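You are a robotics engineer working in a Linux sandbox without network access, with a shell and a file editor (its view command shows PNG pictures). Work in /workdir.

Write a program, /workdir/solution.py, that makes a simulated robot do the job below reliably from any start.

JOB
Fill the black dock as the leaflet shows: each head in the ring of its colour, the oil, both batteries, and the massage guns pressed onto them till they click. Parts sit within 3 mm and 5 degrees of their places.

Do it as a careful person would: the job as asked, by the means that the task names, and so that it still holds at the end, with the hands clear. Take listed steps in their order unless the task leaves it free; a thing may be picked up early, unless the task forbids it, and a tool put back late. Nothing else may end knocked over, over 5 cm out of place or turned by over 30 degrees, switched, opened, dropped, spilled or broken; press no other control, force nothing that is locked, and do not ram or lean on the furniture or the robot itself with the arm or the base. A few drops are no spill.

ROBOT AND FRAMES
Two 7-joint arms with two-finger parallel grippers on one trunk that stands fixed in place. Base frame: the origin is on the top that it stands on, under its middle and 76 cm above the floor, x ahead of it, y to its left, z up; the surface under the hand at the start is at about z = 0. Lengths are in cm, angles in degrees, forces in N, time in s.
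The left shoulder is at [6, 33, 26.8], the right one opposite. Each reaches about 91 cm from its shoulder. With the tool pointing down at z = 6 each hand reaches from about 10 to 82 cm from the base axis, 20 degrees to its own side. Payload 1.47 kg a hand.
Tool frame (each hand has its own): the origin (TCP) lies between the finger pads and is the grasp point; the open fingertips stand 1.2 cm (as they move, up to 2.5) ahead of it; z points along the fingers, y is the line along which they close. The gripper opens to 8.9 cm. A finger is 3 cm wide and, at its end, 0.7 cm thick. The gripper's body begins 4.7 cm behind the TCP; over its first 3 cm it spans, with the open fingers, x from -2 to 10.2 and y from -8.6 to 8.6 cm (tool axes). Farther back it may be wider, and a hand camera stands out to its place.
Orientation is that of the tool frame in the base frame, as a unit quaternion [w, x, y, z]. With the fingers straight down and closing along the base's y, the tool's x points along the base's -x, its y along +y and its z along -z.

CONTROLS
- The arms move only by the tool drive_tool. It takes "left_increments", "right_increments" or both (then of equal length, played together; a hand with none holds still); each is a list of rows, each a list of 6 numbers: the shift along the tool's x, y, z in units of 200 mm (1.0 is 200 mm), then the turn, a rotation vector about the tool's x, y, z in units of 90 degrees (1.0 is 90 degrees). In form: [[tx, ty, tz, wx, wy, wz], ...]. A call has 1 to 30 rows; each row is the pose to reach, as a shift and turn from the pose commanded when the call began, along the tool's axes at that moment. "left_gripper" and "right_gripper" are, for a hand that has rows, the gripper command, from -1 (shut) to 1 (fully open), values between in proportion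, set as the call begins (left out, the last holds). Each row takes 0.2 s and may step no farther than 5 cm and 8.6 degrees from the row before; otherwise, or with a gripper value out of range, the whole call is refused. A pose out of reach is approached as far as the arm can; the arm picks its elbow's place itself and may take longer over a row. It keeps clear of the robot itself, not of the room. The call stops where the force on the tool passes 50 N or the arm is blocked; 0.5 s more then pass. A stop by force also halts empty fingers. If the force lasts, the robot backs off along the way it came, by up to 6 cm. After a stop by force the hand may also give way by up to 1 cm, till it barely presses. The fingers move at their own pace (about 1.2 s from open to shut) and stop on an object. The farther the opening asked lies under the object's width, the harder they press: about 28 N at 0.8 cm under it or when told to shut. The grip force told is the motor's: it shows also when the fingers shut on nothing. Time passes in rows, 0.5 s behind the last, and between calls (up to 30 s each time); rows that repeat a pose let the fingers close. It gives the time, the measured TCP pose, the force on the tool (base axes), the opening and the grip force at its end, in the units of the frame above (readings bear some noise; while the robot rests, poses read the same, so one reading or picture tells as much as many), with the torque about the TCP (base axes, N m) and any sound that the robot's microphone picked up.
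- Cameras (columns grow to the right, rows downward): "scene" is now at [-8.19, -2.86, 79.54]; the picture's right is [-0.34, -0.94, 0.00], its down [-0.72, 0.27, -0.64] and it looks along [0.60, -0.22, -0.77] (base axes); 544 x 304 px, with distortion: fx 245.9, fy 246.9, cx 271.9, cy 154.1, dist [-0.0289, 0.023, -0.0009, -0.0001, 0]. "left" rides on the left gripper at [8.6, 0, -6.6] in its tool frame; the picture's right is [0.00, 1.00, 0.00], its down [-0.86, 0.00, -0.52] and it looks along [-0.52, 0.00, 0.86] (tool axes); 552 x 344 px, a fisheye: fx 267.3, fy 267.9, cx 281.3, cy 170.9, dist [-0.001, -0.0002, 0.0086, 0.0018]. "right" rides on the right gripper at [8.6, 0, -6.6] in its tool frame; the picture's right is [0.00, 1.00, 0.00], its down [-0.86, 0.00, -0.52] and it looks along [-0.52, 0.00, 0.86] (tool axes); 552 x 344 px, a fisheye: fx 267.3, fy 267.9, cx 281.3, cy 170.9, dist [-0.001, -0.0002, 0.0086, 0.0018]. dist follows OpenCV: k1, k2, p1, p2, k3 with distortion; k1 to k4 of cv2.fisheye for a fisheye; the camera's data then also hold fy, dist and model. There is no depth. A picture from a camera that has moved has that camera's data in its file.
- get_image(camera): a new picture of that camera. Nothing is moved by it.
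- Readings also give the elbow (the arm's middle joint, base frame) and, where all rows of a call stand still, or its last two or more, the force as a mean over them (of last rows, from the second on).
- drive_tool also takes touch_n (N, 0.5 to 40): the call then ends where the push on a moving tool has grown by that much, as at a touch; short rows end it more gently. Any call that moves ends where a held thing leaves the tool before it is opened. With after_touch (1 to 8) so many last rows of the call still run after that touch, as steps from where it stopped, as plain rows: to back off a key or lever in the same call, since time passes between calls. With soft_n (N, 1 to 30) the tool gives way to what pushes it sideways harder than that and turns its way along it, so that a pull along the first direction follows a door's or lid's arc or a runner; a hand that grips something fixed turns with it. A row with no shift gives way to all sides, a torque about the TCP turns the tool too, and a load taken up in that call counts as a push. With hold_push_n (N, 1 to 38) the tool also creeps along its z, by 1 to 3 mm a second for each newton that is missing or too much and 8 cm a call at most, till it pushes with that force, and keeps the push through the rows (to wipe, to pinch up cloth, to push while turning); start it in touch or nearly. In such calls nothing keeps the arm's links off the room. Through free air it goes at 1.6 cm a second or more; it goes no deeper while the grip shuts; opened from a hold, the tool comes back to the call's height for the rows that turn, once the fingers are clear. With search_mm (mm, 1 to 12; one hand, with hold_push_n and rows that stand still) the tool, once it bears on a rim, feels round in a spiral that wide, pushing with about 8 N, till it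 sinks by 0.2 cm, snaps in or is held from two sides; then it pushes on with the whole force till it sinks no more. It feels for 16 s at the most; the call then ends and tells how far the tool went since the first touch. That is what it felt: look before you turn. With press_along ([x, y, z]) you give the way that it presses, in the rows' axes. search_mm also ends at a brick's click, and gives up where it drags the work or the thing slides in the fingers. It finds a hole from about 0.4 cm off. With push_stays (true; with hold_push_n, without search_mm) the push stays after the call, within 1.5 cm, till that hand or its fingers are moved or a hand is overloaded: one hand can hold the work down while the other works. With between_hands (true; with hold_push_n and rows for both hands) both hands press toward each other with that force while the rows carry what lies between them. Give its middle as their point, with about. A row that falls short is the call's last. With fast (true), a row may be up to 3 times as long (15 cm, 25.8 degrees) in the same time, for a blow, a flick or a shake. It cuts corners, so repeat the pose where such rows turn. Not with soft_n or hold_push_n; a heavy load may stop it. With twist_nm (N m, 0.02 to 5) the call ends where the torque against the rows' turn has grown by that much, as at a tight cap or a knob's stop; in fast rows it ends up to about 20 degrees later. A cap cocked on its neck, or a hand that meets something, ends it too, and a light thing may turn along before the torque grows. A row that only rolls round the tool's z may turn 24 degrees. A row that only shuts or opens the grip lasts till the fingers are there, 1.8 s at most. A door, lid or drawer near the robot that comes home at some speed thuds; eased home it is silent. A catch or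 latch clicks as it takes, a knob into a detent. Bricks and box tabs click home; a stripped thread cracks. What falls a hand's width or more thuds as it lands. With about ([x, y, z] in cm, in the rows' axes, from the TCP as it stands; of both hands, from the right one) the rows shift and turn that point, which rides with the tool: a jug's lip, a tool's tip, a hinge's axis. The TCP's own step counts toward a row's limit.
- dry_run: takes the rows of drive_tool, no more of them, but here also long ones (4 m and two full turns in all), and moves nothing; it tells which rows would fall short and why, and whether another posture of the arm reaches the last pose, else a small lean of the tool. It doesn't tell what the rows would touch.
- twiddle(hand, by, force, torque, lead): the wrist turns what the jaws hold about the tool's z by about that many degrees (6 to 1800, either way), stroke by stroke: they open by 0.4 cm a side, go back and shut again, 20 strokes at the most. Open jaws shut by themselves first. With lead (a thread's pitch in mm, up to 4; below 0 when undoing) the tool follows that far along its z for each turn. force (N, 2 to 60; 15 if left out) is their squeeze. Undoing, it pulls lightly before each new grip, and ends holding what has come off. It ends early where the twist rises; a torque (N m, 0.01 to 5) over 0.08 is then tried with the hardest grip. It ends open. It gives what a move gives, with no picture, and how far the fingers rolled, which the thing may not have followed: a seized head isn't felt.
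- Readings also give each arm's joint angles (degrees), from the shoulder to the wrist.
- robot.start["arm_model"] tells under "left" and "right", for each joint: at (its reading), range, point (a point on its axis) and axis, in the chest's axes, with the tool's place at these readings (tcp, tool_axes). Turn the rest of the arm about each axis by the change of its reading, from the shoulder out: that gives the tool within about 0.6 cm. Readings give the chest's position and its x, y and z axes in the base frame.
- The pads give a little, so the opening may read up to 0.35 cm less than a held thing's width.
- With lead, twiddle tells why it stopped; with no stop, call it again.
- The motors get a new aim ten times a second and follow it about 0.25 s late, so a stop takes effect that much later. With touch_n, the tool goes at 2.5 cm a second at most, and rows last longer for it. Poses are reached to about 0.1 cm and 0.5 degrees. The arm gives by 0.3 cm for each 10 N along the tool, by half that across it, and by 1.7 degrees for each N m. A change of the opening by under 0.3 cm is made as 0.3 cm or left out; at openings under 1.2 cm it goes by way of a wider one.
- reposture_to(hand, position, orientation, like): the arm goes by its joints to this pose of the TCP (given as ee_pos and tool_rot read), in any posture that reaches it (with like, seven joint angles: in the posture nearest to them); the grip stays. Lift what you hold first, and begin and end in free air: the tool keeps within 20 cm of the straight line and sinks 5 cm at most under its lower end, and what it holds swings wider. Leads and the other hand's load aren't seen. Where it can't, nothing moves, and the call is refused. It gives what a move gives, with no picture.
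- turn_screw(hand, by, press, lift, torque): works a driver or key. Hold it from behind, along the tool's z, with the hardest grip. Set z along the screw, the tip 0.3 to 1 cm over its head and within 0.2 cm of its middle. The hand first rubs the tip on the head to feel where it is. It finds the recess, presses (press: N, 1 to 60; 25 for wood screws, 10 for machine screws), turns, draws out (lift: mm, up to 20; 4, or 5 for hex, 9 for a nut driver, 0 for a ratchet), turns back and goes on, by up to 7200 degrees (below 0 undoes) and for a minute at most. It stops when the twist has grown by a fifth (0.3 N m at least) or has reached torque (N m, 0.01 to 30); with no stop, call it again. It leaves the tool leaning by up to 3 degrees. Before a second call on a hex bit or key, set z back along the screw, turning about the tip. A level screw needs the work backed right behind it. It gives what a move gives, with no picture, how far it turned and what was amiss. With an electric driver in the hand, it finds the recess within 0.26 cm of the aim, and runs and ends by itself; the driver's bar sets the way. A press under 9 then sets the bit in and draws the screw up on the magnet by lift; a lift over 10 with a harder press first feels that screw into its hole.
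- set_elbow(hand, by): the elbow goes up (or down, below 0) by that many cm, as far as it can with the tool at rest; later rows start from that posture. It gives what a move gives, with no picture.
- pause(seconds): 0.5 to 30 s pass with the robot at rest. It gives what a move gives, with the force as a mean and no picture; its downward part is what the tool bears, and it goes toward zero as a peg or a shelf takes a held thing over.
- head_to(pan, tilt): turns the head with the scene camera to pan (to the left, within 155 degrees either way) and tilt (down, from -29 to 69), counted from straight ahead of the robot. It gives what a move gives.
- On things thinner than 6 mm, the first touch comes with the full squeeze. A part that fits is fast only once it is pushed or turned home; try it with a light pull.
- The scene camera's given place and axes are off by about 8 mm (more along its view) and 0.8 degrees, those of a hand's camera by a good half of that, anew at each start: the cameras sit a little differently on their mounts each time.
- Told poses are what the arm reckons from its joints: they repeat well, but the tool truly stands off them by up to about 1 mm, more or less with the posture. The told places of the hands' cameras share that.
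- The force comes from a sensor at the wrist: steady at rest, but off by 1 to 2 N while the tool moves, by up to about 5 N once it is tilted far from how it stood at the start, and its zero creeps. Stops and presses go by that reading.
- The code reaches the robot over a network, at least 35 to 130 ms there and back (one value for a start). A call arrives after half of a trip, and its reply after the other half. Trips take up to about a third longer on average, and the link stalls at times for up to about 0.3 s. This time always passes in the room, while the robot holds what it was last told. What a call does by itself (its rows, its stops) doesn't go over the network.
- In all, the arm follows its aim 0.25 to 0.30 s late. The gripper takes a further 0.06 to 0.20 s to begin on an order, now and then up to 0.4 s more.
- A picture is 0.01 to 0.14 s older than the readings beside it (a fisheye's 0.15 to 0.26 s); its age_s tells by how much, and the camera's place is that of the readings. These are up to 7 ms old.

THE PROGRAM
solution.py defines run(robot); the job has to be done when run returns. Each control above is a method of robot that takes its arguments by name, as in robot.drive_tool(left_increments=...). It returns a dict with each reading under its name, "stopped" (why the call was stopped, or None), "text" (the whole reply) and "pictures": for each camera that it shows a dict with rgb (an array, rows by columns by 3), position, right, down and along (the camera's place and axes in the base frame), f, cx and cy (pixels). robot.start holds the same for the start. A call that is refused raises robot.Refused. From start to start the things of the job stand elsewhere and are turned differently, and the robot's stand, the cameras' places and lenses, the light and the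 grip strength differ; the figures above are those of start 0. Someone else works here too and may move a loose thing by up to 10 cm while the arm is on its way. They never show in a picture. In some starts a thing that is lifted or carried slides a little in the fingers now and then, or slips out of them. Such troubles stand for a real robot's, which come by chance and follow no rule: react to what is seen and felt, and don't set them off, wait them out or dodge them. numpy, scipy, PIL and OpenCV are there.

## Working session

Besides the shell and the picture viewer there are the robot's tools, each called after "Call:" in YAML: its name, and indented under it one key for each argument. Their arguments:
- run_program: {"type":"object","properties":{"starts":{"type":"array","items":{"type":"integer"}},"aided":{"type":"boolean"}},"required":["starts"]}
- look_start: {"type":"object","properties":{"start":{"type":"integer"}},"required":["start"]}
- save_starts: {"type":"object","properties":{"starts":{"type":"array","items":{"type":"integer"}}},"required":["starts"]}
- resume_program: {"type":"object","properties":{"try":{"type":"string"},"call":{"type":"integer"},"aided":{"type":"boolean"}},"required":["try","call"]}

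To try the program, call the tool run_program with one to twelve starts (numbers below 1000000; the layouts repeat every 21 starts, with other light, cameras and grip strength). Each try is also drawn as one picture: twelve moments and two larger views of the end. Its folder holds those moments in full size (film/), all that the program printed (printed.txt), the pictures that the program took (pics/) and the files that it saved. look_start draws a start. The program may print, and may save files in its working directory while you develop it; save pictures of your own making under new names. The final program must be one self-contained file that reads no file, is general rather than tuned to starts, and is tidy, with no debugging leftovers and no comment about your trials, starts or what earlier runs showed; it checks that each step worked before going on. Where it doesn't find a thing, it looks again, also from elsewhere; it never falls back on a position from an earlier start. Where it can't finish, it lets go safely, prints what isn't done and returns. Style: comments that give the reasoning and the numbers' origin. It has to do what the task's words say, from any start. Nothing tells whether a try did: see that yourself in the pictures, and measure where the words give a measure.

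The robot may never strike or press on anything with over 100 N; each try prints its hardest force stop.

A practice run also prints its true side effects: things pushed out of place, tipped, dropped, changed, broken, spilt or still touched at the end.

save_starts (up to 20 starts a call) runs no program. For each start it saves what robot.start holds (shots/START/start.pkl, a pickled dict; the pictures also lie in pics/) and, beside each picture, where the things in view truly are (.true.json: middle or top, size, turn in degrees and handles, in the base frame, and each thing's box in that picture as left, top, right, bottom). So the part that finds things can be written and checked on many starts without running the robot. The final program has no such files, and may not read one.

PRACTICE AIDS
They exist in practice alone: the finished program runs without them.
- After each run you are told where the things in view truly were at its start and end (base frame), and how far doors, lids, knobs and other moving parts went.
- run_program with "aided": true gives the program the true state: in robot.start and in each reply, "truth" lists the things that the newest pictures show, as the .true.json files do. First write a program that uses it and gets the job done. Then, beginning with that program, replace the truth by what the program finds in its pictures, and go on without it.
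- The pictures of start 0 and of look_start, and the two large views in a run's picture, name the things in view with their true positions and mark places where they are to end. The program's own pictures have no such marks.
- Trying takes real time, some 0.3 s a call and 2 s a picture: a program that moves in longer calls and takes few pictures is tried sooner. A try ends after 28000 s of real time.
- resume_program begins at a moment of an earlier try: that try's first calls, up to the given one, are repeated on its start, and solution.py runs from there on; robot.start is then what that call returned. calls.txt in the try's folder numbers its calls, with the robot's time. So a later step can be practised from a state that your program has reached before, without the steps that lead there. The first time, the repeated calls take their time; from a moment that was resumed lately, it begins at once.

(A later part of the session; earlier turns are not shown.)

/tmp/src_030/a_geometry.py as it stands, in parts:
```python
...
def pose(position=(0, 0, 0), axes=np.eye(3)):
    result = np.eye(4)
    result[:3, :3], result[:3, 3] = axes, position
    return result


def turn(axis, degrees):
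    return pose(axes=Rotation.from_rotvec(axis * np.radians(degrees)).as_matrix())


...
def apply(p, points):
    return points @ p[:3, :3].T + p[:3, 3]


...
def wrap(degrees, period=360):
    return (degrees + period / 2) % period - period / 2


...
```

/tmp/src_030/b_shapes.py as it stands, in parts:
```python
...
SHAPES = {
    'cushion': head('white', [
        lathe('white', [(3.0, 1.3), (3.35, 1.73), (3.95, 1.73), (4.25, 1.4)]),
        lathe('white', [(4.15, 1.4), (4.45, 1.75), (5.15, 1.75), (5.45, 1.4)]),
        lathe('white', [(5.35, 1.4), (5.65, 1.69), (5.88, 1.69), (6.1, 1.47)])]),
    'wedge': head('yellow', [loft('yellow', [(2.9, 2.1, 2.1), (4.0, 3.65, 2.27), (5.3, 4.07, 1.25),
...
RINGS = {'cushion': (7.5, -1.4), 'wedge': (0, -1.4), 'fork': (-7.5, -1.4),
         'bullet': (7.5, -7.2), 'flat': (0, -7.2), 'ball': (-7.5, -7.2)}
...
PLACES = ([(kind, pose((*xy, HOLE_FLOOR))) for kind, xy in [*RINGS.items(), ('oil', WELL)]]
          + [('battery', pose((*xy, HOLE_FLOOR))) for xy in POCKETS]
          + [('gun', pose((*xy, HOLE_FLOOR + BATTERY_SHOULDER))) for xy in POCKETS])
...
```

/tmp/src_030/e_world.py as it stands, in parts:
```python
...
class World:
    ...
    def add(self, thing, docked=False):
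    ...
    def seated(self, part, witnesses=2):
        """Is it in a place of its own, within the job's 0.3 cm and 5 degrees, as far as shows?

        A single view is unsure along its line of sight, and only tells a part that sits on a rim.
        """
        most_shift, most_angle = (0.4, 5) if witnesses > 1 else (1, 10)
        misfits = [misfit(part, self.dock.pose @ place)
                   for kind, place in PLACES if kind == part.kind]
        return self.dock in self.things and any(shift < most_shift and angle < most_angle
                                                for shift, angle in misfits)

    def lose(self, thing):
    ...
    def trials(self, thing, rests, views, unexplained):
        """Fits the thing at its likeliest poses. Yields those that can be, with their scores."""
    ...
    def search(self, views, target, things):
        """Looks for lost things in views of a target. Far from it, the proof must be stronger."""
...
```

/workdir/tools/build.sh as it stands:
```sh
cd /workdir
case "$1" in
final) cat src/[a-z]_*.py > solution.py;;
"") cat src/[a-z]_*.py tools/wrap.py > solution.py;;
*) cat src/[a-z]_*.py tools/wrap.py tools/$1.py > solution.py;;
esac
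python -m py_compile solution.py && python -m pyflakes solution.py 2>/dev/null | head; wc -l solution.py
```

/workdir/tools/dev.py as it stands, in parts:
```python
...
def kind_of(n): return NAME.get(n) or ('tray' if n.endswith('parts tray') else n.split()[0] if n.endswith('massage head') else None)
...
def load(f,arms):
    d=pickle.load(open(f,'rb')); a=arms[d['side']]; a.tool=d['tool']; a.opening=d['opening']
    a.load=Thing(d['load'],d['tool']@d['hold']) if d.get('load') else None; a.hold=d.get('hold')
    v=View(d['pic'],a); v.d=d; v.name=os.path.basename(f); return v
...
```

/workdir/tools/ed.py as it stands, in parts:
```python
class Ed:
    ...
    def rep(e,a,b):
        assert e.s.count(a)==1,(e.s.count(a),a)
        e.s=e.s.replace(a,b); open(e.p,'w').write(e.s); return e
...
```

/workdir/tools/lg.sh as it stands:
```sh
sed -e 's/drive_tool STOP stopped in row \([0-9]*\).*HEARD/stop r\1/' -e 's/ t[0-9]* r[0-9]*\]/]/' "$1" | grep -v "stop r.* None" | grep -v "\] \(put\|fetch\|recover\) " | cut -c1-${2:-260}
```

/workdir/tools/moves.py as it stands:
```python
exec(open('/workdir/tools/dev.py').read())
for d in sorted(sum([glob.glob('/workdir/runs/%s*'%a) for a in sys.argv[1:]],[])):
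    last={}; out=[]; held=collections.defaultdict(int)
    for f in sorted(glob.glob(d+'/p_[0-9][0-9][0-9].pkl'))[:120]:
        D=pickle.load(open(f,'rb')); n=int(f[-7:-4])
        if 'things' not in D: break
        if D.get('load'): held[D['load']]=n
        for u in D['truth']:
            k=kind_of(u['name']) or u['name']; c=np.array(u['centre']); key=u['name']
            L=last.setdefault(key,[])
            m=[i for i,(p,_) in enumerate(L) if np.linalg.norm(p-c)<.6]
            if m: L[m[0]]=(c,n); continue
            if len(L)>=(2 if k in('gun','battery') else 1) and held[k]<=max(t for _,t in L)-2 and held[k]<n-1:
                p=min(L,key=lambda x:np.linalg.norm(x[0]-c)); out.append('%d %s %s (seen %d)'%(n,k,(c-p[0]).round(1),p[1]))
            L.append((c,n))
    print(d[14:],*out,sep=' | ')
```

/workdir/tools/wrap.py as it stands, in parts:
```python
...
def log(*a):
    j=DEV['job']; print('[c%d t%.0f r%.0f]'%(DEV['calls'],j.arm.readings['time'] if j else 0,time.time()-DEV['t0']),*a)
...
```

```bash
cd /workdir; export OMP_NUM_THREADS=1; cat > tools/yaws.py <<'EOF'
exec(open('/workdir/tools/dev.py').read())
import re
for d in sorted(sum([glob.glob('/workdir/runs/%s*'%a) for a in sys.argv[1:]],[])):
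    fs=sorted(glob.glob(d+'/p_[0-9][0-9][0-9].pkl'))
    if len(fs)<40: continue
    T={}
    for f in fs[-3:]:
        for t in pickle.load(open(f,'rb'))['truth']:
            k=kind_of(t['name'])
            if k: T[k,tuple(t['centre'])]=t
    dock=[t for (k,_),t in T.items() if k=='dock']
    if not dock: continue
    P=pose((*dock[0]['centre'][:2],0))@turn(Z,dock[0]['yaw']); out=[]; worst=0
    for (k,c),t in T.items():
        if k in('fork','wedge','gun'): out.append('%s %d'%(k[0],wrap(t['yaw']-dock[0]['yaw'],SHAPES[k].period)))
        if k in RINGS or k in('oil','battery','gun'):
            e=min(np.linalg.norm((apply(P@p,SHAPES[k].centre)-c)[:2]) for kk,p in PLACES if kk==k)
            worst=max(worst,(e,k)) if worst else (e,k)
    print(d[14:],*sorted(out),'worst %.2f %s'%worst,'tilt',max(t.get('tilt') or 0 for t in T.values()))
EOF
python tools/yaws.py 021 022 026 027 028 030 031; python tools/moves.py 031
```

```text
021_start24 f 1 g 0 g 0 w 1 worst 0.20 gun tilt 0
021_start27 f -1 g 0 g 1 w 0 worst 0.14 fork tilt 0
021_start34 f 1 g 0 g 0 w -1 worst 0.15 wedge tilt 0
021_start40 f 0 g 0 g 0 w -1 worst 0.13 fork tilt 0
021_start44 f 0 g 0 g 0 w 0 worst 0.12 bullet tilt 0
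021_start56 f 0 g 0 g 1 w 0 worst 0.14 gun tilt 0
021_start60 f -1 g -1 g -1 w 0 worst 0.12 battery tilt 0
021_start62 f 0 g 0 g 1 w 1 worst 0.15 gun tilt 0
022_start63 f 0 g -69 g 168 w 0 worst 44.64 battery tilt 0
022_start64 f -2 g -1 g 0 w -1 worst 0.13 fork tilt 0
022_start67 f 1 g 0 g 1 w 0 worst 0.19 gun tilt 0
022_start68 f -1 g 0 g 1 w 1 worst 0.16 cushion tilt 0
022_start70 f 1 g 0 g 0 w -1 worst 0.14 oil tilt 0
022_start71 f 0 g 0 g 0 w -2 worst 0.17 gun tilt 0
026_start72 f 0 g 0 g 0 w 0 worst 0.13 battery tilt 0
026_start73 f 1 g 0 g 0 w 0 worst 0.12 wedge tilt 0
026_start74 f 0 g 0 g 0 w 0 worst 0.15 oil tilt 0
026_start75 f 0 g 0 g 0 w 0 worst 0.12 gun tilt 0
026_start78 f -2 g 0 g 0 w 1 worst 0.14 bullet tilt 0
026_start79 f 1 g 0 g 0 w 0 worst 0.08 gun tilt 0
026_start80 f -1 g 0 g 0 w 0 worst 0.13 flat tilt 0
026_start84 f 1 g 0 g 0 w -1 worst 0.15 gun tilt 0
027_start102 f -1 g -1 g 0 w 0 worst 0.17 gun tilt 0
027_start103 f -59 g 0 g 0 w -1 worst 48.31 fork tilt 97
027_start85 f -1 g 0 g 0 w 0 worst 0.12 gun tilt 0
027_start87 f 0 g 0 g 1 w 0 worst 0.19 bullet tilt 0
027_start88 f 1 g 0 g 0 w 0 worst 0.19 gun tilt 0
027_start89 f -1 g -1 g -1 w -1 worst 0.20 bullet tilt 0
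027_start91 f 0 g -1 g 0 w 0 worst 0.14 wedge tilt 0
027_start92 f 0 g -1 g 0 w 0 worst 0.18 bullet tilt 0
028_start100 f 1 g 0 g 0 w 1 worst 14.34 cushion tilt 180
028_start106 f -1 g 0 g 0 w -1 worst 0.14 oil tilt 0
028_start109 f -2 g 0 g 1 w -1 worst 0.17 cushion tilt 0
028_start124 f 0 g 0 g 0 w -2 worst 0.20 gun tilt 0
028_start86 f -1 g -1 g 0 w -1 worst 0.12 oil tilt 0
028_start90 f -1 g -1 g 0 w -2 worst 0.17 gun tilt 0
028_start97 f 2 g 0 g 0 w 0 worst 0.15 fork tilt 0
028_start98 f 0 g 0 g 0 w 0 worst 0.15 fork tilt 0
030_start125 f -2 g 0 g 1 w 0 worst 0.16 battery tilt 0
030_start128 f 0 g -1 g -1 w 0 worst 0.13 flat tilt 0
030_start130 f -1 g 0 g 0 w -1 worst 0.19 gun tilt 0
030_start137 f 0 g 1 g 1 w 1 worst 0.22 gun tilt 0
030_start139 f 2 g 1 g 1 w 0 worst 0.17 gun tilt 0
030_start140 f 4 g 0 g 0 w 0 worst 0.15 fork tilt 0
030_start142 f 0 g 0 g 2 w 0 worst 0.20 gun tilt 0
030_start145 f 0 g -1 g 0 w 0 worst 0.20 gun tilt 0
031_start100 f -1 g 0 g 0 w 0 worst 0.16 fork tilt 0
031_start106 f 0 g 0 g 0 w -1 worst 0.13 fork tilt 0
031_start148 f 0 g -1 g -1 w 0 worst 0.14 oil tilt 0
031_start155 f -5 g 0 g 1 w 0 worst 0.20 gun tilt 0
031_start161 f 1 g -1 g 0 w 0 worst 0.19 gun tilt 0
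031_start166 f -1 g 0 g 1 w 1 worst 0.17 fork tilt 0
031_start173 f 0 g -1 g 0 w -1 worst 0.10 fork tilt 0
031_start180 f -1 g 0 g 0 w 0 worst 0.12 fork tilt 0
031_start100
031_start106 | 22 leaflet [-0.7  0.1  0. ] (seen 21)
031_start148
031_start155
031_start161
031_start166
031_start173
031_start180
```

```bash
cd /workdir; sh tools/lg.sh runs/031_start180/log.txt 230 | grep -B12 -A14 "short of" | cut -c1-230; sh tools/lg.sh runs/031_start155/log.txt 230 | grep  "fork" | cut -c1-330 | tail -22
```

```text
[c63]  search [15, 16, 17] [61. -1.  3.] not:  hunches []
      found tray 0.81 [61.22  3.22  0.95] yaw 88 tilt 0 err[ 0.12 -0.18 -0.05] y-0 t0/0 
[c63]  check [15, 16, 17] battery 0.69/2 d0.10 a0.4 err[ 0.2  -0.09 -0.09] y0 t0/0 | gun 0.88/3 d0.08 a0.0 err[ 0.09  0.03 -0.05] y-0 t0/0 | ball 0.92/3 d0.08 a0.9 err[ 0.06 -0.12 -0.06] y-0 t0/0 | flat 0.83/2 d0.09 a0.2 err[ 0.19
[c66]  hold 18 cushion ['0.71', '0.71', '0.56', '0.48', '0.71'] d [-0.01 -0.03  0.03] rot [ 0. -0. -0.] w3.36 err[ 0.02 -0.1  -0.19] y0 t0/1
[c66]  check [18] dock 0.83/1 d0.03 a0.0 err[-0.02 -0.08  0.02] y-0 t0/0 | ball 1.00/1 d0.11 a1.2 
[c66] lower r cushion [ 63.2 -18.4   6.2] y-172 l0 c0.97 q[10. 31.  5. 96. -3. 53.  8.]
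[c68]  feel left 2.34 F [-0.2 -0.7 -0.1] off [0.02 0.01 2.34]
[c69]  feel left 0.71 F [-0.1 -0.6  0.7] off [ 0.01 -0.01  0.71]
[c73]  check [19] dock 0.84/1 d0.03 a0.1 err[-0.02 -0.05  0.02] y-0 t0/0 | ball 0.97/1 d0.03 a0.3  | cushion 0.94/1 d0.10 a0.3 err[ 0.09 -0.04 -0.06] y-0 t0/0
[c73] take r wedge [ 66.3 -63.1   7.4] y5 l30 c0.24 q[10. 28.  5. 95. -3. 56.  8.]
[c77]  check [20] battery 0.83/1 d0.16 a0.1  | gun 0.96/1 d0.12 a0.1  | wedge 0.84/1 d0.20 a0.8 err[-0.17  0.09 -0.01] y-1 t0/0
[c79]  feel left 0.76 F [-0.4 -0.6  0.2] off [-0.11 -0.13  0.81]
Looking again: the fingers met something short of the wedge
[c82] survey r 
[c91]  search [21, 22, 23] [ 68. -63.   3.] not:  hunches []
      found wedge 0.80 [ 68.14 -62.89   3.59] yaw 94 tilt 0 err[-0.06  0.01 -0.01] y-1 t0/0 
[c91]  check [21, 22, 23] battery 0.71/3 d0.13 a0.7 err[-0.07  0.04 -0.09] y-0 t0/0 | gun 0.82/3 d0.09 a0.1 err[ 0.05 -0.02 -0.05] y0 t0/0 | bullet 0.84/2 d0.08 a0.6 err[ 0.14 -0.01  0.01] y0 t0/0 | tray 0.70/3 d0.30 a0.2 err[-0.0
[c91] CANNOT LAY wedge
[c91] take r wedge [ 68.2 -62.9   6. ] y-175 l15 c1.60 q[-14.  28.  -4.  84.  -8.  50. -33.]
[c94]  check [24] battery 0.75/1 d0.03 a0.3  | bullet 0.86/1 d0.07 a0.6  | tray 0.79/1 d0.08 a0.2  | wedge 0.91/1 d0.05 a0.2 err[ 0.02  0.01 -0.01] y-0 t0/0
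[c96]  feel left 0.04 F [-0.1 -0.3  0.1] off [0.02 0.03 0.04]
[c100]  hold 25 wedge ['0.77', '0.77', '0.31', '0.78', '0.34'] d [-0.02  0.09 -0.02] rot [-0. -0.  0.] w4.16 err[ 0.06 -0.13  0.09] y-0 t0/0
[c103]  hold 26 wedge ['0.83', '0.83', '0.29', '0.83', '0.74'] d [-0.01 -0.05  0.03] rot [-0.  0.  0.] w4.16 err[ 0.07 -0.06 -0.01] y-0 t0/0
[c103]  check [26] dock 0.88/1 d0.04 a0.1 err[ 0.02 -0.05  0.02] y-0 t0/0 | cushion 0.82/1 d0.09 a0.1 
[c103] lower r wedge [ 62.3 -25.8   6.4] y173 l15 c0.97 q[  9.  19.  -1. 119.  -8.  27.  22.]
[c105]  feel left 0.81 F [-0.5 -0.3  0.5] off [0.05 0.05 0.81]
[c109]  check [27] dock 0.94/1 d0.01 a0.0 err[ 0.02 -0.06  0.02] y-0 t0/0 | cushion 0.89/1 d0.07 a0.1  | wedge 0.91/1 d0.06 a0.7 err[ 0.05 -0.09  0.01] y-1 t0/0
[c95] take r fork [66.3  6.8  6.5] y-176 l15 c1.42 q[ 17.  13.  -6. 117.   2.  50.  88.]
[c98]  check [24] gun 0.93/1 d0.02 a0.7  | ball 1.00/1 d0.03 a0.6  | flat 0.96/1 d0.01 a0.1  | fork 0.78/1 d0.01 a0.5 err[ 0.01 -0.05  0.05] y1 t0/0 | tray 0.86/1 d0.07 a0.6 
[c104]  hold 25 fork ['0.89', '0.89', '0.92', '0.90', '0.34'] d [-0.04  0.01  0.01] rot [-0. -0.  0.] w4.32 err[-0.   -0.14 -0.01] y1 t0/0
[c107]  hold 26 fork ['0.64', '0.65', '0.34', '0.76', '0.88'] d [-0.02  0.03  0.03] rot [-0. -0.  0.] w4.32 err[-0.06 -0.03 -0.06] y4 t0/2
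[c107] lower r fork [ 48.3 -24.6   7. ] y102 l15 c0.96 q[ 28.   4. -11. 134. -20.  45. 110.]
[c113]  check [27] dock 0.93/1 d0.02 a0.0 err[-0.    0.01  0.02] y-0 t0/0 | cushion 0.89/1 d0.04 a0.1  | wedge 0.89/1 d0.08 a0.5  | fork 0.98/1 d0.07 a5.0 err[-0.04  0.02  0.09] y1 t0/0
[c127]  check [30] dock 0.81/1 d0.06 a0.0 err[-0.02 -0.04  0.02] y-0 t0/0 | fork 0.81/1 d0.13 a3.1 
[c159]  check [37] dock 0.77/1 d0.04 a0.0 err[-0.   -0.01  0.02] y-0 t0/0 | wedge 1.00/1 d0.08 a0.2  | fork 0.89/1 d0.06 a5.2 
[c165]  check [38] dock 0.63/1 d0.00 a0.0 err[ 0.   -0.    0.02] y-0 t0/0 | oil 0.74/1 d0.09 a3.5  | cushion 0.72/1 d0.11 a0.1  | fork 0.91/1 d0.07 a5.3  | bullet 0.94/1 d0.05 a0.1 err[-0.07  0.08  0.05] y-0 t0/0
[c250]  check [55] dock 0.89/1 d0.09 a0.2 err[ 0.01 -0.05  0.02] y-0 t0/0 | oil 0.74/1 d0.13 a0.3  | cushion 0.81/1 d0.11 a0.2  | wedge 0.83/1 d0.13 a0.4  | fork 0.90/1 d0.05 a5.0  | bullet 1.00/1 d0.15 a0.1  | flat 1.00/1 d0.16 a
[c257]  check [56] dock 0.83/1 d0.12 a0.4 err[ 0.01 -0.09  0.02] y0 t0/0 | oil 0.71/1 d0.04 a0.2  | wedge 0.87/1 d0.11 a1.2  | fork 0.92/1 d0.24 a5.1  | bullet 0.94/1 d0.11 a0.4  | flat 0.98/1 d0.17 a0.6  | ball 1.00/1 d0.26 a0.5 
[c311]  check [67] dock 0.92/1 d0.02 a0.0 err[-0.02 -0.06  0.02] y0 t0/0 | wedge 0.89/1 d0.07 a0.2  | fork 0.97/1 d0.09 a5.2  | flat 0.98/1 d0.03 a0.0  | ball 1.00/1 d0.07 a0.1  | oil 0.92/1 d0.12 a0.3 
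[c317]  check [68] wedge 0.90/1 d0.08 a0.1  | fork 0.98/1 d0.05 a5.0  | flat 0.92/1 d0.06 a0.1  | ball 0.98/1 d0.04 a0.1  | oil 0.94/1 d0.07 a0.3  | battery 0.87/1 d0.04 a1.2 err[ 0.05 -0.05 -0.05] y1 t0/0
[c348]  check [75] fork 0.94/1 d0.06 a4.4  | oil 0.92/1 d0.09 a0.2  | gun 0.94/1 d0.20 a0.2 
      found fork 0.00 [ 48.13 -24.6    4.06] yaw 11 tilt 0 err[ 0.03 -0.    0.06] y5 t0/0 RIDER
[c363]  check [76, 77, 78] dock 0.88/2 d0.00 a0.0 err[ 0.01 -0.05  0.02] y0 t0/0 | cushion 0.83/3 d0.08 a0.4 err[-0.02 -0.03 -0.11] y-0 t0/0 | wedge 0.86/3 d0.06 a0.1 err[-0.03 -0.01 -0.07] y0 t0/0 | fork 0.65/1 d0.02 a4.0 err[0.0
[c366]  check [79] fork 0.92/1 d0.08 a4.3  | oil 0.88/1 d0.03 a0.2  | gun 0.94/1 d0.19 a0.2 
[c372]  check [80] wedge 0.92/1 d0.06 a0.5  | fork 0.93/1 d0.07 a3.7  | flat 0.86/1 d0.04 a0.0  | oil 0.89/1 d0.08 a0.1  | gun 0.94/1 d0.17 a0.3  | gun 0.95/1 d0.17 a0.1 err[-0.08  0.    0.  ] y0 t0/0
[c376]  check [81] cushion 0.88/1 d0.12 a0.1  | fork 0.97/1 d0.09 a3.7  | bullet 1.00/1 d0.06 a0.0  | flat 0.79/1 d0.05 a0.1  | gun 0.94/1 d0.25 a0.2 err[-0.02  0.04  0.06] y0 t0/0
[c394]  check [82] wedge 0.88/1 d0.15 a0.4  | fork 0.89/1 d0.11 a4.0  | flat 0.80/1 d0.08 a0.1  | ball 0.97/1 d0.11 a0.3  | oil 0.97/1 d0.13 a0.1  | gun 0.87/1 d0.20 a0.7 err[-0.03  0.07  0.01] y-0 t0/0
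[c415]  check [83, 84, 85] dock 0.86/2 d0.04 a0.0 err[ 0.01 -0.06  0.02] y0 t0/0 | cushion 0.76/3 d0.07 a0.3 err[-0.03 -0.04 -0.05] y-0 t0/0 | wedge 0.83/3 d0.05 a0.1 err[-0.01 -0.04  0.02] y0 t0/0 | LOST fork 0.86/2 d0.08 a5.2 er
      found fork 0.86 [ 48.04 -24.54   4.  ] yaw 7 tilt 0 err[-0.06  0.06  0.  ] y1 t0/0 RIDER
```

```bash
cd /workdir; sh tools/lg.sh runs/030_start140/log.txt 330 | grep  "fork" | cut -c1-330 | sed -n 2,10p; grep -h "hold [0-9]* fork" runs/02[1-8]*/log.txt runs/03*/log.txt | sed 's/.*err\[.*\] y//' | awk '{print $1}' | sort -n | uniq -c | tr '\n' ';'; echo; grep -h "hold [0-9]* wedge" runs/02[1-8]*/log.txt runs/03*/log.txt | sed 's/.*err\[.*\] y//' | awk '{print $1}' | sort -n | uniq -c | tr '\n' ';'; cat tools/t_holds.py
```

```text
      found fork 0.88 [64.37  6.78  3.65] yaw 90 tilt 0 err[ 0.07 -0.02  0.05] y0 t0/0 
[c39]  check [9, 10, 11] battery 0.71/3 d0.00 a0.0 err[ 0.11  0.11 -0.09] y-0 t0/0 | gun 0.87/3 d0.05 a0.0 err[-0.06  0.09 -0.03] y-1 t85/85 | ball 0.97/3 d0.00 a0.3 err[-0.07 -0.05 -0.06] y-0 t0/0 | flat 0.88/3 d0.01 a0.7 err[ 0.09 -0.03 -0.02] y0 t0/0 | fork 0.95/3 d0.01 a0.0 err[ 0.07 -0.03  0.05] y0 t0/0 | tray 0.77/3 d0.02 
[c76] take r fork [64.2  6.8  6.5] y-180 l15 c1.57 q[ 12.  19.   1. 108.  -0.  53.  17.]
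[c79]  check [20] ball 1.00/1 d0.22 a0.3  | flat 1.00/1 d0.05 a1.0  | fork 0.81/1 d0.05 a0.9 err[ 0.04 -0.07  0.05] y-1 t0/0 | tray 0.82/1 d0.12 a0.4 
[c85]  hold 21 fork ['0.82', '0.82', '0.84', '0.82', '0.83'] d [-0.02  0.05  0.09] rot [-0.  0.  0.] w4.32 err[ 0.   -0.08 -0.03] y-1 t0/0
[c88]  hold 22 fork ['0.86', '0.86', '0.85', '0.86', '0.25'] d [-0.01 -0.04  0.05] rot [ 0.  0. -0.] w4.32 err[-0.05 -0.06 -0.09] y-0 t0/0
[c88] lower r fork [ 58.  -28.8   7.1] y176 l15 c0.96 q[  9.  11.  -4. 130.  -5.  24.  14.]
[c94]  check [23] dock 0.88/1 d0.03 a0.0 err[ 0.11 -0.05  0.02] y-0 t0/0 | oil 0.79/1 d0.04 a2.4  | bullet 0.95/1 d0.04 a0.5  | cushion 0.86/1 d0.08 a0.8  | wedge 0.84/1 d0.10 a0.3  | fork 0.98/1 d0.03 a3.9 err[-0.04 -0.09  0.05] y-0 t0/0
[c97]  check [24] oil 0.79/1 d0.14 a0.2  | gun 0.93/1 d0.14 a0.1  | bullet 0.88/1 d0.15 a0.2 err[ 0.07 -0.05  0.01] y-0 t0/0 | tray 0.80/1 d0.23 a0.7  | fork 0.94/1 d0.17 a3.9 
     42 -1;     51 -0;     37 0;     31 1;      2 2;      1 3;      1 4;
      2 -3;     19 -1;     33 -0;     37 0;     32 1;"""measure_hold over all saved in-hand views: errors against the truth."""
exec(open('/workdir/tools/dev.py').read())
import collections
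def views(pats,kinds=None):
    for d in sorted(x for p in pats for x in glob.glob('/workdir/runs/%s*'%p)):
        run=os.path.basename(d)
        for f in sorted(glob.glob(d+'/p_*.pkl')):
            n=int(f[-7:-4]); D=pickle.load(open(f,'rb'))
            if n<6 or (D['load'] and (not kinds or D['load'] in kinds)):
                v=loadn(run,n)
                if v.arm.load: v.run=run; yield v
def err(v):
    t=v.arm.load; c=[u for u in v.d['truth'] if kind_of(u['name'])==t.kind]
    if not c: return None
    u=min(c,key=lambda u:np.linalg.norm(np.array(u['centre'])-t.centre))
    return np.linalg.norm(t.centre-u['centre']),abs(t.tilt-u.get('tilt',0))
if __name__=='__main__':
    R=collections.defaultdict(list)
    for v in views(sys.argv[1].split(','),sys.argv[2:]):
        e0=err(v); s0=judge(v.arm.load,[v],v.things)[0]
        ok=measure_hold(v,v.things); e=err(v); s=judge(v.arm.load,[v],v.things)[0]
        if e is None: continue
        R[v.arm.load.kind].append((*e,s))
        if e[0]>.4 or e[1]>5 or not ok: print(v.run,v.n,v.arm.load.kind,'before %.2f %.0f s%.2f'%(*e0,s0),'after %.2f %.0f s%.2f'%(*e,s),ok,flush=True)
    for k,r in R.items():
        r=np.array(r); print(k,len(r),'pos',np.percentile(r[:,0],[50,90,100]),'tilt',np.percentile(r[:,1],[50,90,100]),'score',np.percentile(r[:,2],[0,10,50]))
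```

```bash
cd /workdir; python - <<'EOF'
import re,glob,collections,numpy as np
A=collections.defaultdict(list)
for f in sorted(glob.glob('runs/02[1678]*/log.txt')+glob.glob('runs/03*/log.txt')):
    if any(x in f for x in('031_start155','030_start140','027_start103','028_start100')): continue
    docked=set()
    for l in open(f):
        m=re.search(r'\] lower . (\w+) ',l)
        if m and 'SPOT' not in l: docked.add(m[1])
        m=re.search(r'\] take . (\w+) ',l)
        if m: docked.discard(m[1])
        if ' check ' in l:
            for k,w,a in re.findall(r'(\w+) [\d.]+/(\d) d[\d.]+ a([\d.]+)',l):
                if k in docked and k in('fork','wedge'): A[k,min(int(w),2)].append(float(a))
for k,a in sorted(A.items()): a=np.array(a); print(k,len(a),np.percentile(a,[50,90,99,100]),(a>3.5).sum(),(a>4).sum())
EOF
```

```text
('fork', 1) 603 [0.6 1.6 2.8 3.8] 1 0
('fork', 2) 56 [0.55 1.25 2.04 2.7 ] 0 0
('wedge', 1) 611 [0.6 1.9 3.7 5.7] 9 2
('wedge', 2) 57 [0.8   1.64  2.344 2.4  ] 0 0
```

```bash
cd /workdir; cat > /tmp/e6.py <<'EOF'
exec(open('/workdir/tools/ed.py').read())
w=Ed('e_world.py')
w.rep("""only tells a part that sits on a rim.
        \"\"\"
        most_shift, most_angle = (0.4, 5) if witnesses > 1 else (1, 10)
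""","""only tells a part that sits on a rim.
        A head may turn as it is let go, which shows to within 1.5 degrees. That margin is kept as
        long as no gun stands in the way of taking it out again.
        \"\"\"
        most_shift, most_angle = (0.4, 5) if witnesses > 1 else (1, 10)
        if part.kind in RINGS and all(rider.kind != 'gun' for rider in self.dock.riders):
            most_angle = 3.5
""")
EOF
python /tmp/e6.py; awk 'length>100' src/*.py; sh tools/lg.sh runs/031_start155/log.txt 230 | grep -B8 -A22 "did not go" | cut -c1-200; sh tools/lg.sh runs/031_start161/log.txt 130 | grep  "take\|lower\|LAYS\|Looking" 
```

```text
[c339]  check [73] gun 0.91/1 d0.08 a0.3 err[-0.04  0.   -0.05] y0 t0/0 | tray 0.91/1 d0.09 a0.3 
[c341]  feel left -0.01 F [-0.3 -0.3 -0.5] off [ 0.02 -0.04 -0.01]
[c345]  hold 74 gun ['0.95', '0.95', '0.93', '0.94', '0.30'] d [ 0.07 -0.03 -0.03] rot [-0.  0. -0.] w4.91 err[-0.01  0.07  0.02] y0 t0/0
[c348]  hold 75 gun ['0.97', '0.97', '0.95', '0.97', '0.95'] d [-0.01  0.01  0.  ] rot [-0.  0.  0.] w4.91 err[ 0.    0.05 -0.01] y0 t0/0
[c348]  check [75] fork 0.94/1 d0.06 a4.4  | oil 0.92/1 d0.09 a0.2  | gun 0.94/1 d0.20 a0.2 
[c348] lower r gun [ 61.4 -14.5  14.5] y-79 l0 c1.49 q[  5.  24.  16.  93.  -8.  64. -78.]
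[c350]  feel left 1.67 F [ 0.   0.  -3.4] off [-0.05  0.02  1.67]
[c351]  feel left 1.67 F [-0.5 -0.2 -2. ] off [-0.03  0.03  1.67]
Looking again: the gun did not go into its place
[c353] survey r 
[c357]  hold 76 gun ['0.95', '0.95', '0.17', '0.94', '0.21'] d [0.06 0.02 0.69] rot [ 0.  0. -0.] w4.97 err[ 0.06 -0.08 -0.02] y-0 t14/14
[c360]  hold 77 gun ['0.99', '0.99', '0.98', '0.99', '0.29'] d [-0.08 -0.01  0.  ] rot [0. 0. 0.] w4.97 err[0.08 0.05 0.06] y-0 t8/8
[c363]  hold 78 gun ['0.92', '0.92', '0.95', '0.95', '0.32'] d [ 0.06 -0.04  0.02] rot [-0.  0.  0.] w4.97 err[-0.07  0.02 -0.06] y-0 t14/15
[c363]  search [76, 77, 78] [ 55. -22.   3.] not:  hunches []
      found dock 0.87 [ 55.21 -21.75   1.42] yaw 11 tilt 0 err[ 0.01 -0.05  0.02] y0 t0/0 
      found cushion 0.00 [ 62.84 -21.64   3.85] yaw -34 tilt 0 err[-0.06 -0.04 -0.05] y0 t0/0 RIDER
      found wedge 0.00 [ 55.49 -23.12   3.99] yaw 11 tilt 0 err[-0.01 -0.02 -0.01] y0 t0/0 RIDER
      found fork 0.00 [ 48.13 -24.6    4.06] yaw 11 tilt 0 err[ 0.03 -0.    0.06] y5 t0/0 RIDER
      found bullet 0.00 [ 63.98 -27.32   4.22] yaw -169 tilt 0 err[-0.02  0.08  0.02] y0 t0/0 RIDER
      found flat 0.00 [ 56.63 -28.8    3.39] yaw 41 tilt 0 err[-0.07 -0.   -0.01] y0 t0/0 RIDER
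      found ball 0.00 [ 49.28 -30.29   4.24] yaw -34 tilt 0 err[ 0.08 -0.09 -0.06] y0 t0/0 RIDER
      found oil 0.00 [ 54.02 -15.86   5.78] yaw 86 tilt 0 err[-0.08 -0.06 -0.02] y-0 t0/0 RIDER
      found battery 0.00 [ 61.38 -14.38   4.41] yaw -169 tilt 0 err[-0.02  0.12 -0.09] y0 t0/0 RIDER
      found battery 0.00 [ 46.67 -17.35   4.41] yaw 11 tilt 0 err[-0.13  0.05 -0.09] y0 t0/0 RIDER
      found gun 0.00 [ 46.76 -17.8   11.85] yaw 11 tilt 0 err[-0.14  0.1  -0.15] y-1 t0/0 RIDER
[c363]  check [76, 77, 78] dock 0.88/2 d0.00 a0.0 err[ 0.01 -0.05  0.02] y0 t0/0 | cushion 0.83/3 d0.08 a0.4 err[-0.02 -0.03 -0.11] y-0 t0/0 | wedge 0.86/3 d0.06 a0.1 err[-0.03 -0.01 -0.07] y0 t0/0 | 
[c366]  hold 79 gun ['0.96', '0.06', '0.95', '0.95', '0.32'] d [ 0.02  0.02 -0.04] rot [ 0. -0.  0.] w4.97 err[-0.08  0.04  0.04] y0 t0/0
[c366]  check [79] fork 0.92/1 d0.08 a4.3  | oil 0.88/1 d0.03 a0.2  | gun 0.94/1 d0.19 a0.2 
[c366] lower r gun [ 61.4 -14.6  15.2] y-79 l0 c1.49 q[ 16.  24.   3.  92.  -1.  65. -82.]
[c368]  feel left 0.97 F [-0.4 -0.6 -2.3] off [0.07 0.01 0.97]
[c372]  check [80] wedge 0.92/1 d0.06 a0.5  | fork 0.93/1 d0.07 a3.7  | flat 0.86/1 d0.04 a0.0  | oil 0.89/1 d0.08 a0.1  | gun 0.94/1 d0.17 a0.3  | gun 0.95/1 d0.17 a0.1 err[-0.08  0.    0.  ] y0 t0/0
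[c40] LAYS {np.str_('wedge'), np.str_('fork'), np.str_('flat')}
[c40] take r cushion [ 65.9 -47.    5.7] y-138 l0 c1.39 q[ 24.  43.  22.  61. -11.  77. -71.]
[c52] lower r cushion [ 59.1 -13.8   6.2] y-154 l0 c0.97 q[ 14.  26.   6. 104.  -4.  50.  -4.]
[c58] take r wedge [ 64.8 -57.7   7.4] y0 l30 c0.14 q[ 14.  24.   6. 102.  -3.  54.  -4.]
[c73] lower r wedge [ 46.  -43.9   3.3] y-90 l58 c0.34 SPOT q[ -36.   32.   -1.  112.   43.   83. -152.]
[c92] take r gun [ 57.9 -50.1   8.7] y89 l15 c1.60 q[-18.  -6.  -1. 102.   0.  84. -20.]
[c104] lower r gun [ 50.4 -72.2   8.3] y150 l15 c1.60 SPOT q[-38.  43.  -4.  71.  -0.  81. -11.]
[c112] take r wedge [ 45.7 -43.4   2.5] y88 l2 c0.18 q[-24.  -6.   4. 102.   0.  84. -20.]
[c125] lower r wedge [40.6 -1.4  3.4] y-60 l17 c0.86 SPOT q[ -3.  16.  40. 131.  11.  35. -93.]
[c149] take r wedge [40.2 -1.2  3.3] y-63 l44 c0.13 q[-17.  -6.  -2. 102.  -0.  84. -19.]
[c159] take r wedge [40.2 -0.9  3.3] y-60 l43 c0.24 q[-13.  -6.  -6. 102.  -1.  84. -19.]
[c174] lower r wedge [40.2  7.   6.5] y-150 l45 c1.60 SPOT q[  37.   12.   11.  132. -117.   16.  130.]
[c180] take r wedge [42.   7.9  5.6] y-150 l0 c1.60 q[  38.    2.   14.  142. -113.   17.  130.]
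[c192] lower r wedge [ 58.5 -21.3   6.3] y176 l0 c0.97 q[ 12.  21.   0. 111.  -0.  48.  17.]
[c199] take r fork [62.1  6.8  6.2] y180 l60 c1.09 q[ 12.  18.   0. 108.  -0.  53.  17.]
[c212] lower r fork [40.6  2.4  3.1] y-60 l35 c0.44 SPOT q[ 47.  30.  13. 106. -39.  70. -38.]
[c232] take r fork [40.5  2.5  2.9] y-62 l36 c0.21 q[-19.  -6.  -1. 102.  -0.  84. -19.]
[c246] lower r fork [43.1 10.1  5.9] y-60 l60 c1.35 SPOT q[ -11.   46.   50.  110.   39.   46. -121.]
[c254] take r fork [42.1 11.9  6.2] y-60 l0 c1.60 q[   1.   38.   26.  106.   52.   61. -132.]
[c267] lower r fork [ 58.1 -28.7   7. ] y176 l0 c0.96 q[ 18.  18. -15. 115.   7.  48.   4.]
[c273] take r bullet [ 66.6 -41.7   5.6] y164 l0 c1.31 q[ 20.  16. -17. 112.   6.  53.   4.]
[c285] lower r bullet [ 64.8 -14.1   6.1] y-169 l0 c0.84 q[ 26.  36. -10.  88.   7.  56.   3.]
[c291] take r flat [64.1 13.1  5.4] y-94 l45 c1.44 q[ 25.  34. -10.  86.   6.  60.   3.]
[c306] lower r flat [40.1 13.1  3.7] y-30 l45 c0.26 SPOT q[ 88.  39. -25.  99. -35.  56. -59.]
[c330] take r flat [38.9 11.6  4. ] y-30 l45 c0.45 q[-18.  -6.  -2. 102.  -0.  84. -19.]
[c345] lower r flat [ 64.1 -23.8   6.5] y-94 l45 c0.75 q[ -18.   35.   16.  100.   45.   56. -120.]
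[c351] take r ball [64.4 -1.2  5.7] y-157 l0 c1.52 q[ -21.   34.   13.   98.   44.   62. -122.]
[c363] lower r ball [ 63.8 -29.1   6. ] y176 l0 c0.91 q[ 16.  30. -15. 100.   9.  52.   2.]
[c369] take r oil [ 57.9 -39.    6.5] y172 l0 c1.60 q[ 16.  27. -15.  98.   8.  56.   3.]
[c381] lower r oil [ 51.2 -20.8   7. ] y-169 l0 c1.06 q[ 22.  10.  -7. 126.   2.  44.   3.]
[c387] take r battery [ 58.1 -60.2   6. ] y92 l0 c1.60 q[ 22.   6.  -7. 125.   1.  49.   4.]
[c401] lower r battery [ 51.7 -13.4   6.8] y-94 l0 c1.06 q[ 10.  15.  14. 120.  -6.  45. -59.]
[c407] take r battery [55.9 16.8  5.9] y-90 l15 c1.60 q[  9.  11.  15. 119.  -4.  50. -60.]
[c419] lower r battery [ 50.7 -28.6   6.9] y-94 l15 c1.06 q[ -11.    6.   12.  133.   20.   42. -101.]
[c429] take r gun [58.5  3.4  4.8] y-119 l26 c0.23 q[-24.  -6.   4. 102.   0.  84. -20.]
[c441] lower r gun [ 51.9 -11.   10. ] y-95 l57 c0.71 q[ 42.  48.   2.  72. -36. 107. -37.]
Looking again: no way to press a gun
[c483] take r gun [ 50.4 -72.2   8.3] y-30 l15 c1.35 q[-14.  -6.  -5. 102.  -1.  84. -19.]
[c497] lower r gun [ 50.5 -28.3  14.6] y176 l15 c1.49 q[ -2.  10.   8. 110.   1.  75.   9.]
```

```bash
cd /workdir; sh tools/build.sh final; rm -rf /tmp/src_032; cp -r src /tmp/src_032; grep -n -i "start [0-9]\|trial\|earlier\|debug\|open(\|pickle\|truth\|print(" solution.py; sed -n '/^def narrowness/,/^class Setback/p;/    def route(self, onward/,/^$/p' solution.py | head -40; sed -n '/    def go_to_any/,/    def go_home/p' solution.py; sed -n '/        lowest = max(goal/,/        return None/p' solution.py
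```

```text
2034 solution.py
1271:    def trials(self, thing, rests, views, unexplained):
1304:                    trials = self.trials(thing, rests, views, unexplained)
1305:                    score, best = max([(score, best), *trials], key=lambda trial: trial[0])
1783:        """Those still to be worked on. A gun needs its battery, which comes two places earlier."""
2018:                print(f'Looking again: {upset}')
2032:        print('Not done: ' + ', '.join(undone))
2034:        print('The dock is filled and both guns have clicked.')
def narrowness(clearance):
    """The cost of passing something by so little; 1 cm covers all errors of model and sight."""
    return 60 * max(1 - clearance, 0)


# A way to go, the tool's pose and the posture at which it all ends, and what it costs.
Route = collections.namedtuple('Route', 'path end cost')


def best_route(goals, route_to, most_cost=np.inf):
    """The goal and its route that cost least together. goals: (cost, goal) by rising cost."""
    best = None
    for cost, goal in goals:
        if cost >= most_cost:
            break
        route = route_to(goal)
        if route and cost + route.cost < most_cost:
            best, most_cost = (goal, route), cost + route.cost
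    return best


class Setback(Exception):
    def route(self, onward, room, opening, load=None, start=None):
        """A way up, across as low as is clear, and down, from which the poses onward can be gone.

    def go_to_any(self, goals, lowest=0):
        """Goes to the first of the goals at which hand and load are clear and over that height."""
        arm, room = self.arm, self.rooms(self.arm).whole
        arm.raise_elbow()
        load = apply(arm.hold, arm.load.shape.skin[0]) if arm.load else np.zeros((0, 3))
        points = np.vstack([gripper_points(arm.opening), load])
        clear = ((0, goal) for goal in itertools.compress(goals, np.isfinite(arm.strain(goals)))
                 if apply(goal, points)[:, 2].min() > lowest
                 and room.clearance(apply(goal, points)) > 1.5)
        best = best_route(clear, lambda goal: arm.route([goal], room, arm.opening, load),
                          narrowness(0.3))
        if best:
            arm.go(best[1].path)
        return bool(best)

    def go_home(self):
        lowest = max(goal[2, 3], OVER_LOOSE_PARTS if load is None else 0)
        for long_way in (False, True):
            for height in lowest + np.arange(0, max(38 - lowest, 1), 2):
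                up, over = (shifted(p, Z * max(height - p[2, 3], 0)) for p in (tool, goal))
                across = glide(up, over, long_way)
                if any(room.clearance(apply(p, points)) < 1.5 for p in across):
                    continue
                path = ((glide(tool, up) if height > tool[2, 3] else []) + across
                        + (glide(over, goal) if height > goal[2, 3] else []))
                postures = follow(self.side, joints, path + onward)
                if postures is None:
                    break
                # The same holds for the arm. Its spheres stand up to 0.5 cm out of its housings,
                # and the leaflet's far edge is only known to 1 cm, so a plan may overlap by that.
                gaps = [room.arm_clearance(self.side, q) for q in postures]
                at_work = min(gaps[len(path):])
                if at_work < -1.5:
                    break
                if (min(gaps) > min(gaps[0], at_work, 1) - 0.2
                        and all(room.clearance(apply(p, points)) > least for p in path)):
                    return Route(path, (onward[-1], postures[-1]), narrowness(at_work))
        return None
```

```bash
cd /workdir; wc -l solution.py; ls; grep -n "The same holds for the arm" -B6 -A8 src/c_arm.py; grep -n "trials" src/*.py
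```

```text
2034 solution.py
__pycache__
pics
runs
shots
solution.py
src
start0
tools
v
340-                    continue
341-                path = ((glide(tool, up) if height > tool[2, 3] else []) + across
342-                        + (glide(over, goal) if height > goal[2, 3] else []))
343-                postures = follow(self.side, joints, path + onward)
344-                if postures is None:
345-                    break
346:                # The same holds for the arm. Its spheres stand up to 0.5 cm out of its housings,
347-                # and the leaflet's far edge is only known to 1 cm, so a plan may overlap by that.
348-                gaps = [room.arm_clearance(self.side, q) for q in postures]
349-                at_work = min(gaps[len(path):])
350-                if at_work < -1.5:
351-                    break
352-                if (min(gaps) > min(gaps[0], at_work, 1) - 0.2
353-                        and all(room.clearance(apply(p, points)) > least for p in path)):
354-                    return Route(path, (onward[-1], postures[-1]), narrowness(at_work))
src/e_world.py:120:    def trials(self, thing, rests, views, unexplained):
src/e_world.py:153:                    trials = self.trials(thing, rests, views, unexplained)
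src/e_world.py:154:                    score, best = max([(score, best), *trials], key=lambda trial: trial[0])
```

```bash
cd /workdir; sed -n 305,360p src/c_arm.py; sed -n 115,160p src/e_world.py
```

```text
            self.drive(glide(self.tool, risen), None if self.load else FULL_OPENING)
            self.call('reposture_to', hand=self.side, position=list(position),
                      orientation=[w, x, y, z], like=list(joints))

    def strain(self, tools):
        """A cost for leaning and for twisting the wrist, for many tool poses at once.

        It is endless out of reach: the wrist, 24.7 cm behind the TCP, gets 69 cm from the shoulder.
        """
        tools = np.reshape(tools, (-1, 4, 4))
        wrists = apply_all(tools, -24.7 * Z) - SHOULDERS[self.side]
        leans = np.degrees(np.arccos(np.clip(-tools[:, 2, 2], -1, 1)))
        twists = wrap(heading([tools[:, 0, 0] - tools[:, 1, 1], tools[:, 1, 0] + tools[:, 0, 1]])
                      - heading(wrists.T))
        return np.where(np.linalg.norm(wrists, axis=1) < 69,
                        leans ** 2 / 30 + twists ** 2 / 400, np.inf)

    def route(self, onward, room, opening, load=None, start=None):
        """A way up, across as low as is clear, and down, from which the poses onward can be gone.

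        load: points of a carried thing in the tool frame. start: a pose and posture to begin at.
        """
        (tool, joints), goal = start or (self.tool, self.joints), onward[0]
        points = gripper_points(opening)[::5]
        if load is not None:
            points = np.vstack([points, load[::3]])
        # Where the hand starts or ends close to something, it must at least come no closer.
        least = min([0.7] + [room.clearance(apply(p, points)) for p in (tool, goal)]) - 0.2
        # A load is carried low in case it slips; an empty hand clears all that may have been moved.
        lowest = max(goal[2, 3], OVER_LOOSE_PARTS if load is None else 0)
        for long_way in (False, True):
            for height in lowest + np.arange(0, max(38 - lowest, 1), 2):
                up, over = (shifted(p, Z * max(height - p[2, 3], 0)) for p in (tool, goal))
                across = glide(up, over, long_way)
                if any(room.clearance(apply(p, points)) < 1.5 for p in across):
                    continue
                path = ((glide(tool, up) if height > tool[2, 3] else []) + across
                        + (glide(over, goal) if height > goal[2, 3] else []))
                postures = follow(self.side, joints, path + onward)
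                if postures is None:
                    break
                # The same holds for the arm. Its spheres stand up to 0.5 cm out of its housings,
                # and the leaflet's far edge is only known to 1 cm, so a plan may overlap by that.
                gaps = [room.arm_clearance(self.side, q) for q in postures]
                at_work = min(gaps[len(path):])
                if at_work < -1.5:
                    break
                if (min(gaps) > min(gaps[0], at_work, 1) - 0.2
                        and all(room.clearance(apply(p, points)) > least for p in path)):
                    return Route(path, (onward[-1], postures[-1]), narrowness(at_work))
        return None
            corners, part = apply(thing.pose, thing.shape.corners), thing.kind not in FURNISHINGS
            rise = (floor_under(corners, self.things * part) - corners[:, 2]).max()
            if not part or abs(rise) < 0.6:
                thing.move_to(shifted(thing.pose, Z * rise))

    def trials(self, thing, rests, views, unexplained):
        """Fits the thing at its likeliest poses. Yields those that can be, with their scores."""
        shape, part = thing.shape, thing.kind not in FURNISHINGS
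        first_round = rests[0] is shape.rests[0]
        poses = np.vstack([guesses(shape, rest, unexplained, self.things * part) for rest in rests])
        if part and first_round and self.dock in self.things:
            poses = np.vstack([poses, [self.place(index) for index in range(len(PLACES))]])
        # What a standing thing stands on may not be known yet, so it may rise by a tray's floor.
        starts = [polish(as_it_rests(Thing(thing.kind, start), 0.4), unexplained)
                  for start in likeliest(shape, poses, unexplained, 12, 0.12)]
        starts = likeliest(shape, np.reshape(starts, (-1, 4, 4)), unexplained, 5, 0.3)
        # It may also still be where it was last seen, with too much of it hidden for its colours.
        for start in [thing.pose] * first_round + starts:
            thing.move_to(start)
            scene = self.things + thing.riders
            fit([as_it_rests(thing, 0.4)], views, scene, (10, 6, 4, 3, 2))
            score, witnesses = judge(thing, views, scene, 0.2 if thing.riders else 0.4)
            if witnesses >= min(2, len(views)) and self.possible(thing):
                yield score, thing.pose

    def search(self, views, target, things):
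        """Looks for lost things in views of a target. Far from it, the proof must be stronger."""
        floors = ('slate', 'tray')      # these stay in the picture, as parts may lie on them
        off_parts = [view.without(view.blockers + self.things, floors) for view in views]
        for thing in things:
            if thing in self.things + self.dock.riders:     # those are found with the dock
                continue
            unexplained = off_parts
            if thing.kind in FURNISHINGS:
                unexplained = [view.without(self.things) for view in off_parts]
            last_seen, last_centre, score, best = thing.pose, thing.centre, 0, None
            for rests in (thing.shape.rests[:1], thing.shape.rests[1:]):
                if rests and score < CERTAIN + 0.1:
                    trials = self.trials(thing, rests, views, unexplained)
                    score, best = max([(score, best), *trials], key=lambda trial: trial[0])
            if score > LIKELY:
                thing.move_to(best)
                if score > CERTAIN or np.linalg.norm((thing.centre - target)[:2]) < 18:
                    thing.false_alarms += np.linalg.norm(thing.centre - last_centre) < 0.5
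                    self.add(thing, self.seated(thing))
                    off_parts = [view.without([thing] + thing.riders, floors) for view in off_parts]
```

```bash
cd /workdir; python - <<'E'
exec(open('/workdir/tools/ed.py').read())
e=Ed('c_arm.py')
e.rep("""                # The same holds for the arm. Its spheres stand up to 0.5 cm out of its housings,
                # and the leaflet's far edge is only known to 1 cm, so a plan may overlap by that.
""","""                # On its way, the arm must come no closer to anything than where it starts or works.
                # Its spheres stand up to 0.5 cm out of its housings, and the leaflet's far edge is
                # only known to 1 cm, so a plan may overlap by that.
""")
e=Ed('e_world.py')
e.rep("def trials(self, thing","def candidates(self, thing")
e.rep("""                    trials = self.trials(thing, rests, views, unexplained)
                    score, best = max([(score, best), *trials], key=lambda trial: trial[0])
""","""                    fits = self.candidates(thing, rests, views, unexplained)
                    score, best = max([(score, best), *fits], key=lambda fitted: fitted[0])
""")
E
sh tools/build.sh final; awk 'length>100' solution.py; python -c "import solution"; python -m pyflakes solution.py 2>&1 | head; grep -n "candidates" solution.py; cp -r src /tmp/src_033; md5sum solution.py
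```

```text
2035 solution.py
python3.13: No module named pyflakes
1272:    def candidates(self, thing, rests, views, unexplained):
1305:                    fits = self.candidates(thing, rests, views, unexplained)
a799b53dabb5e67625ec37325ce3ebda  solution.py
```

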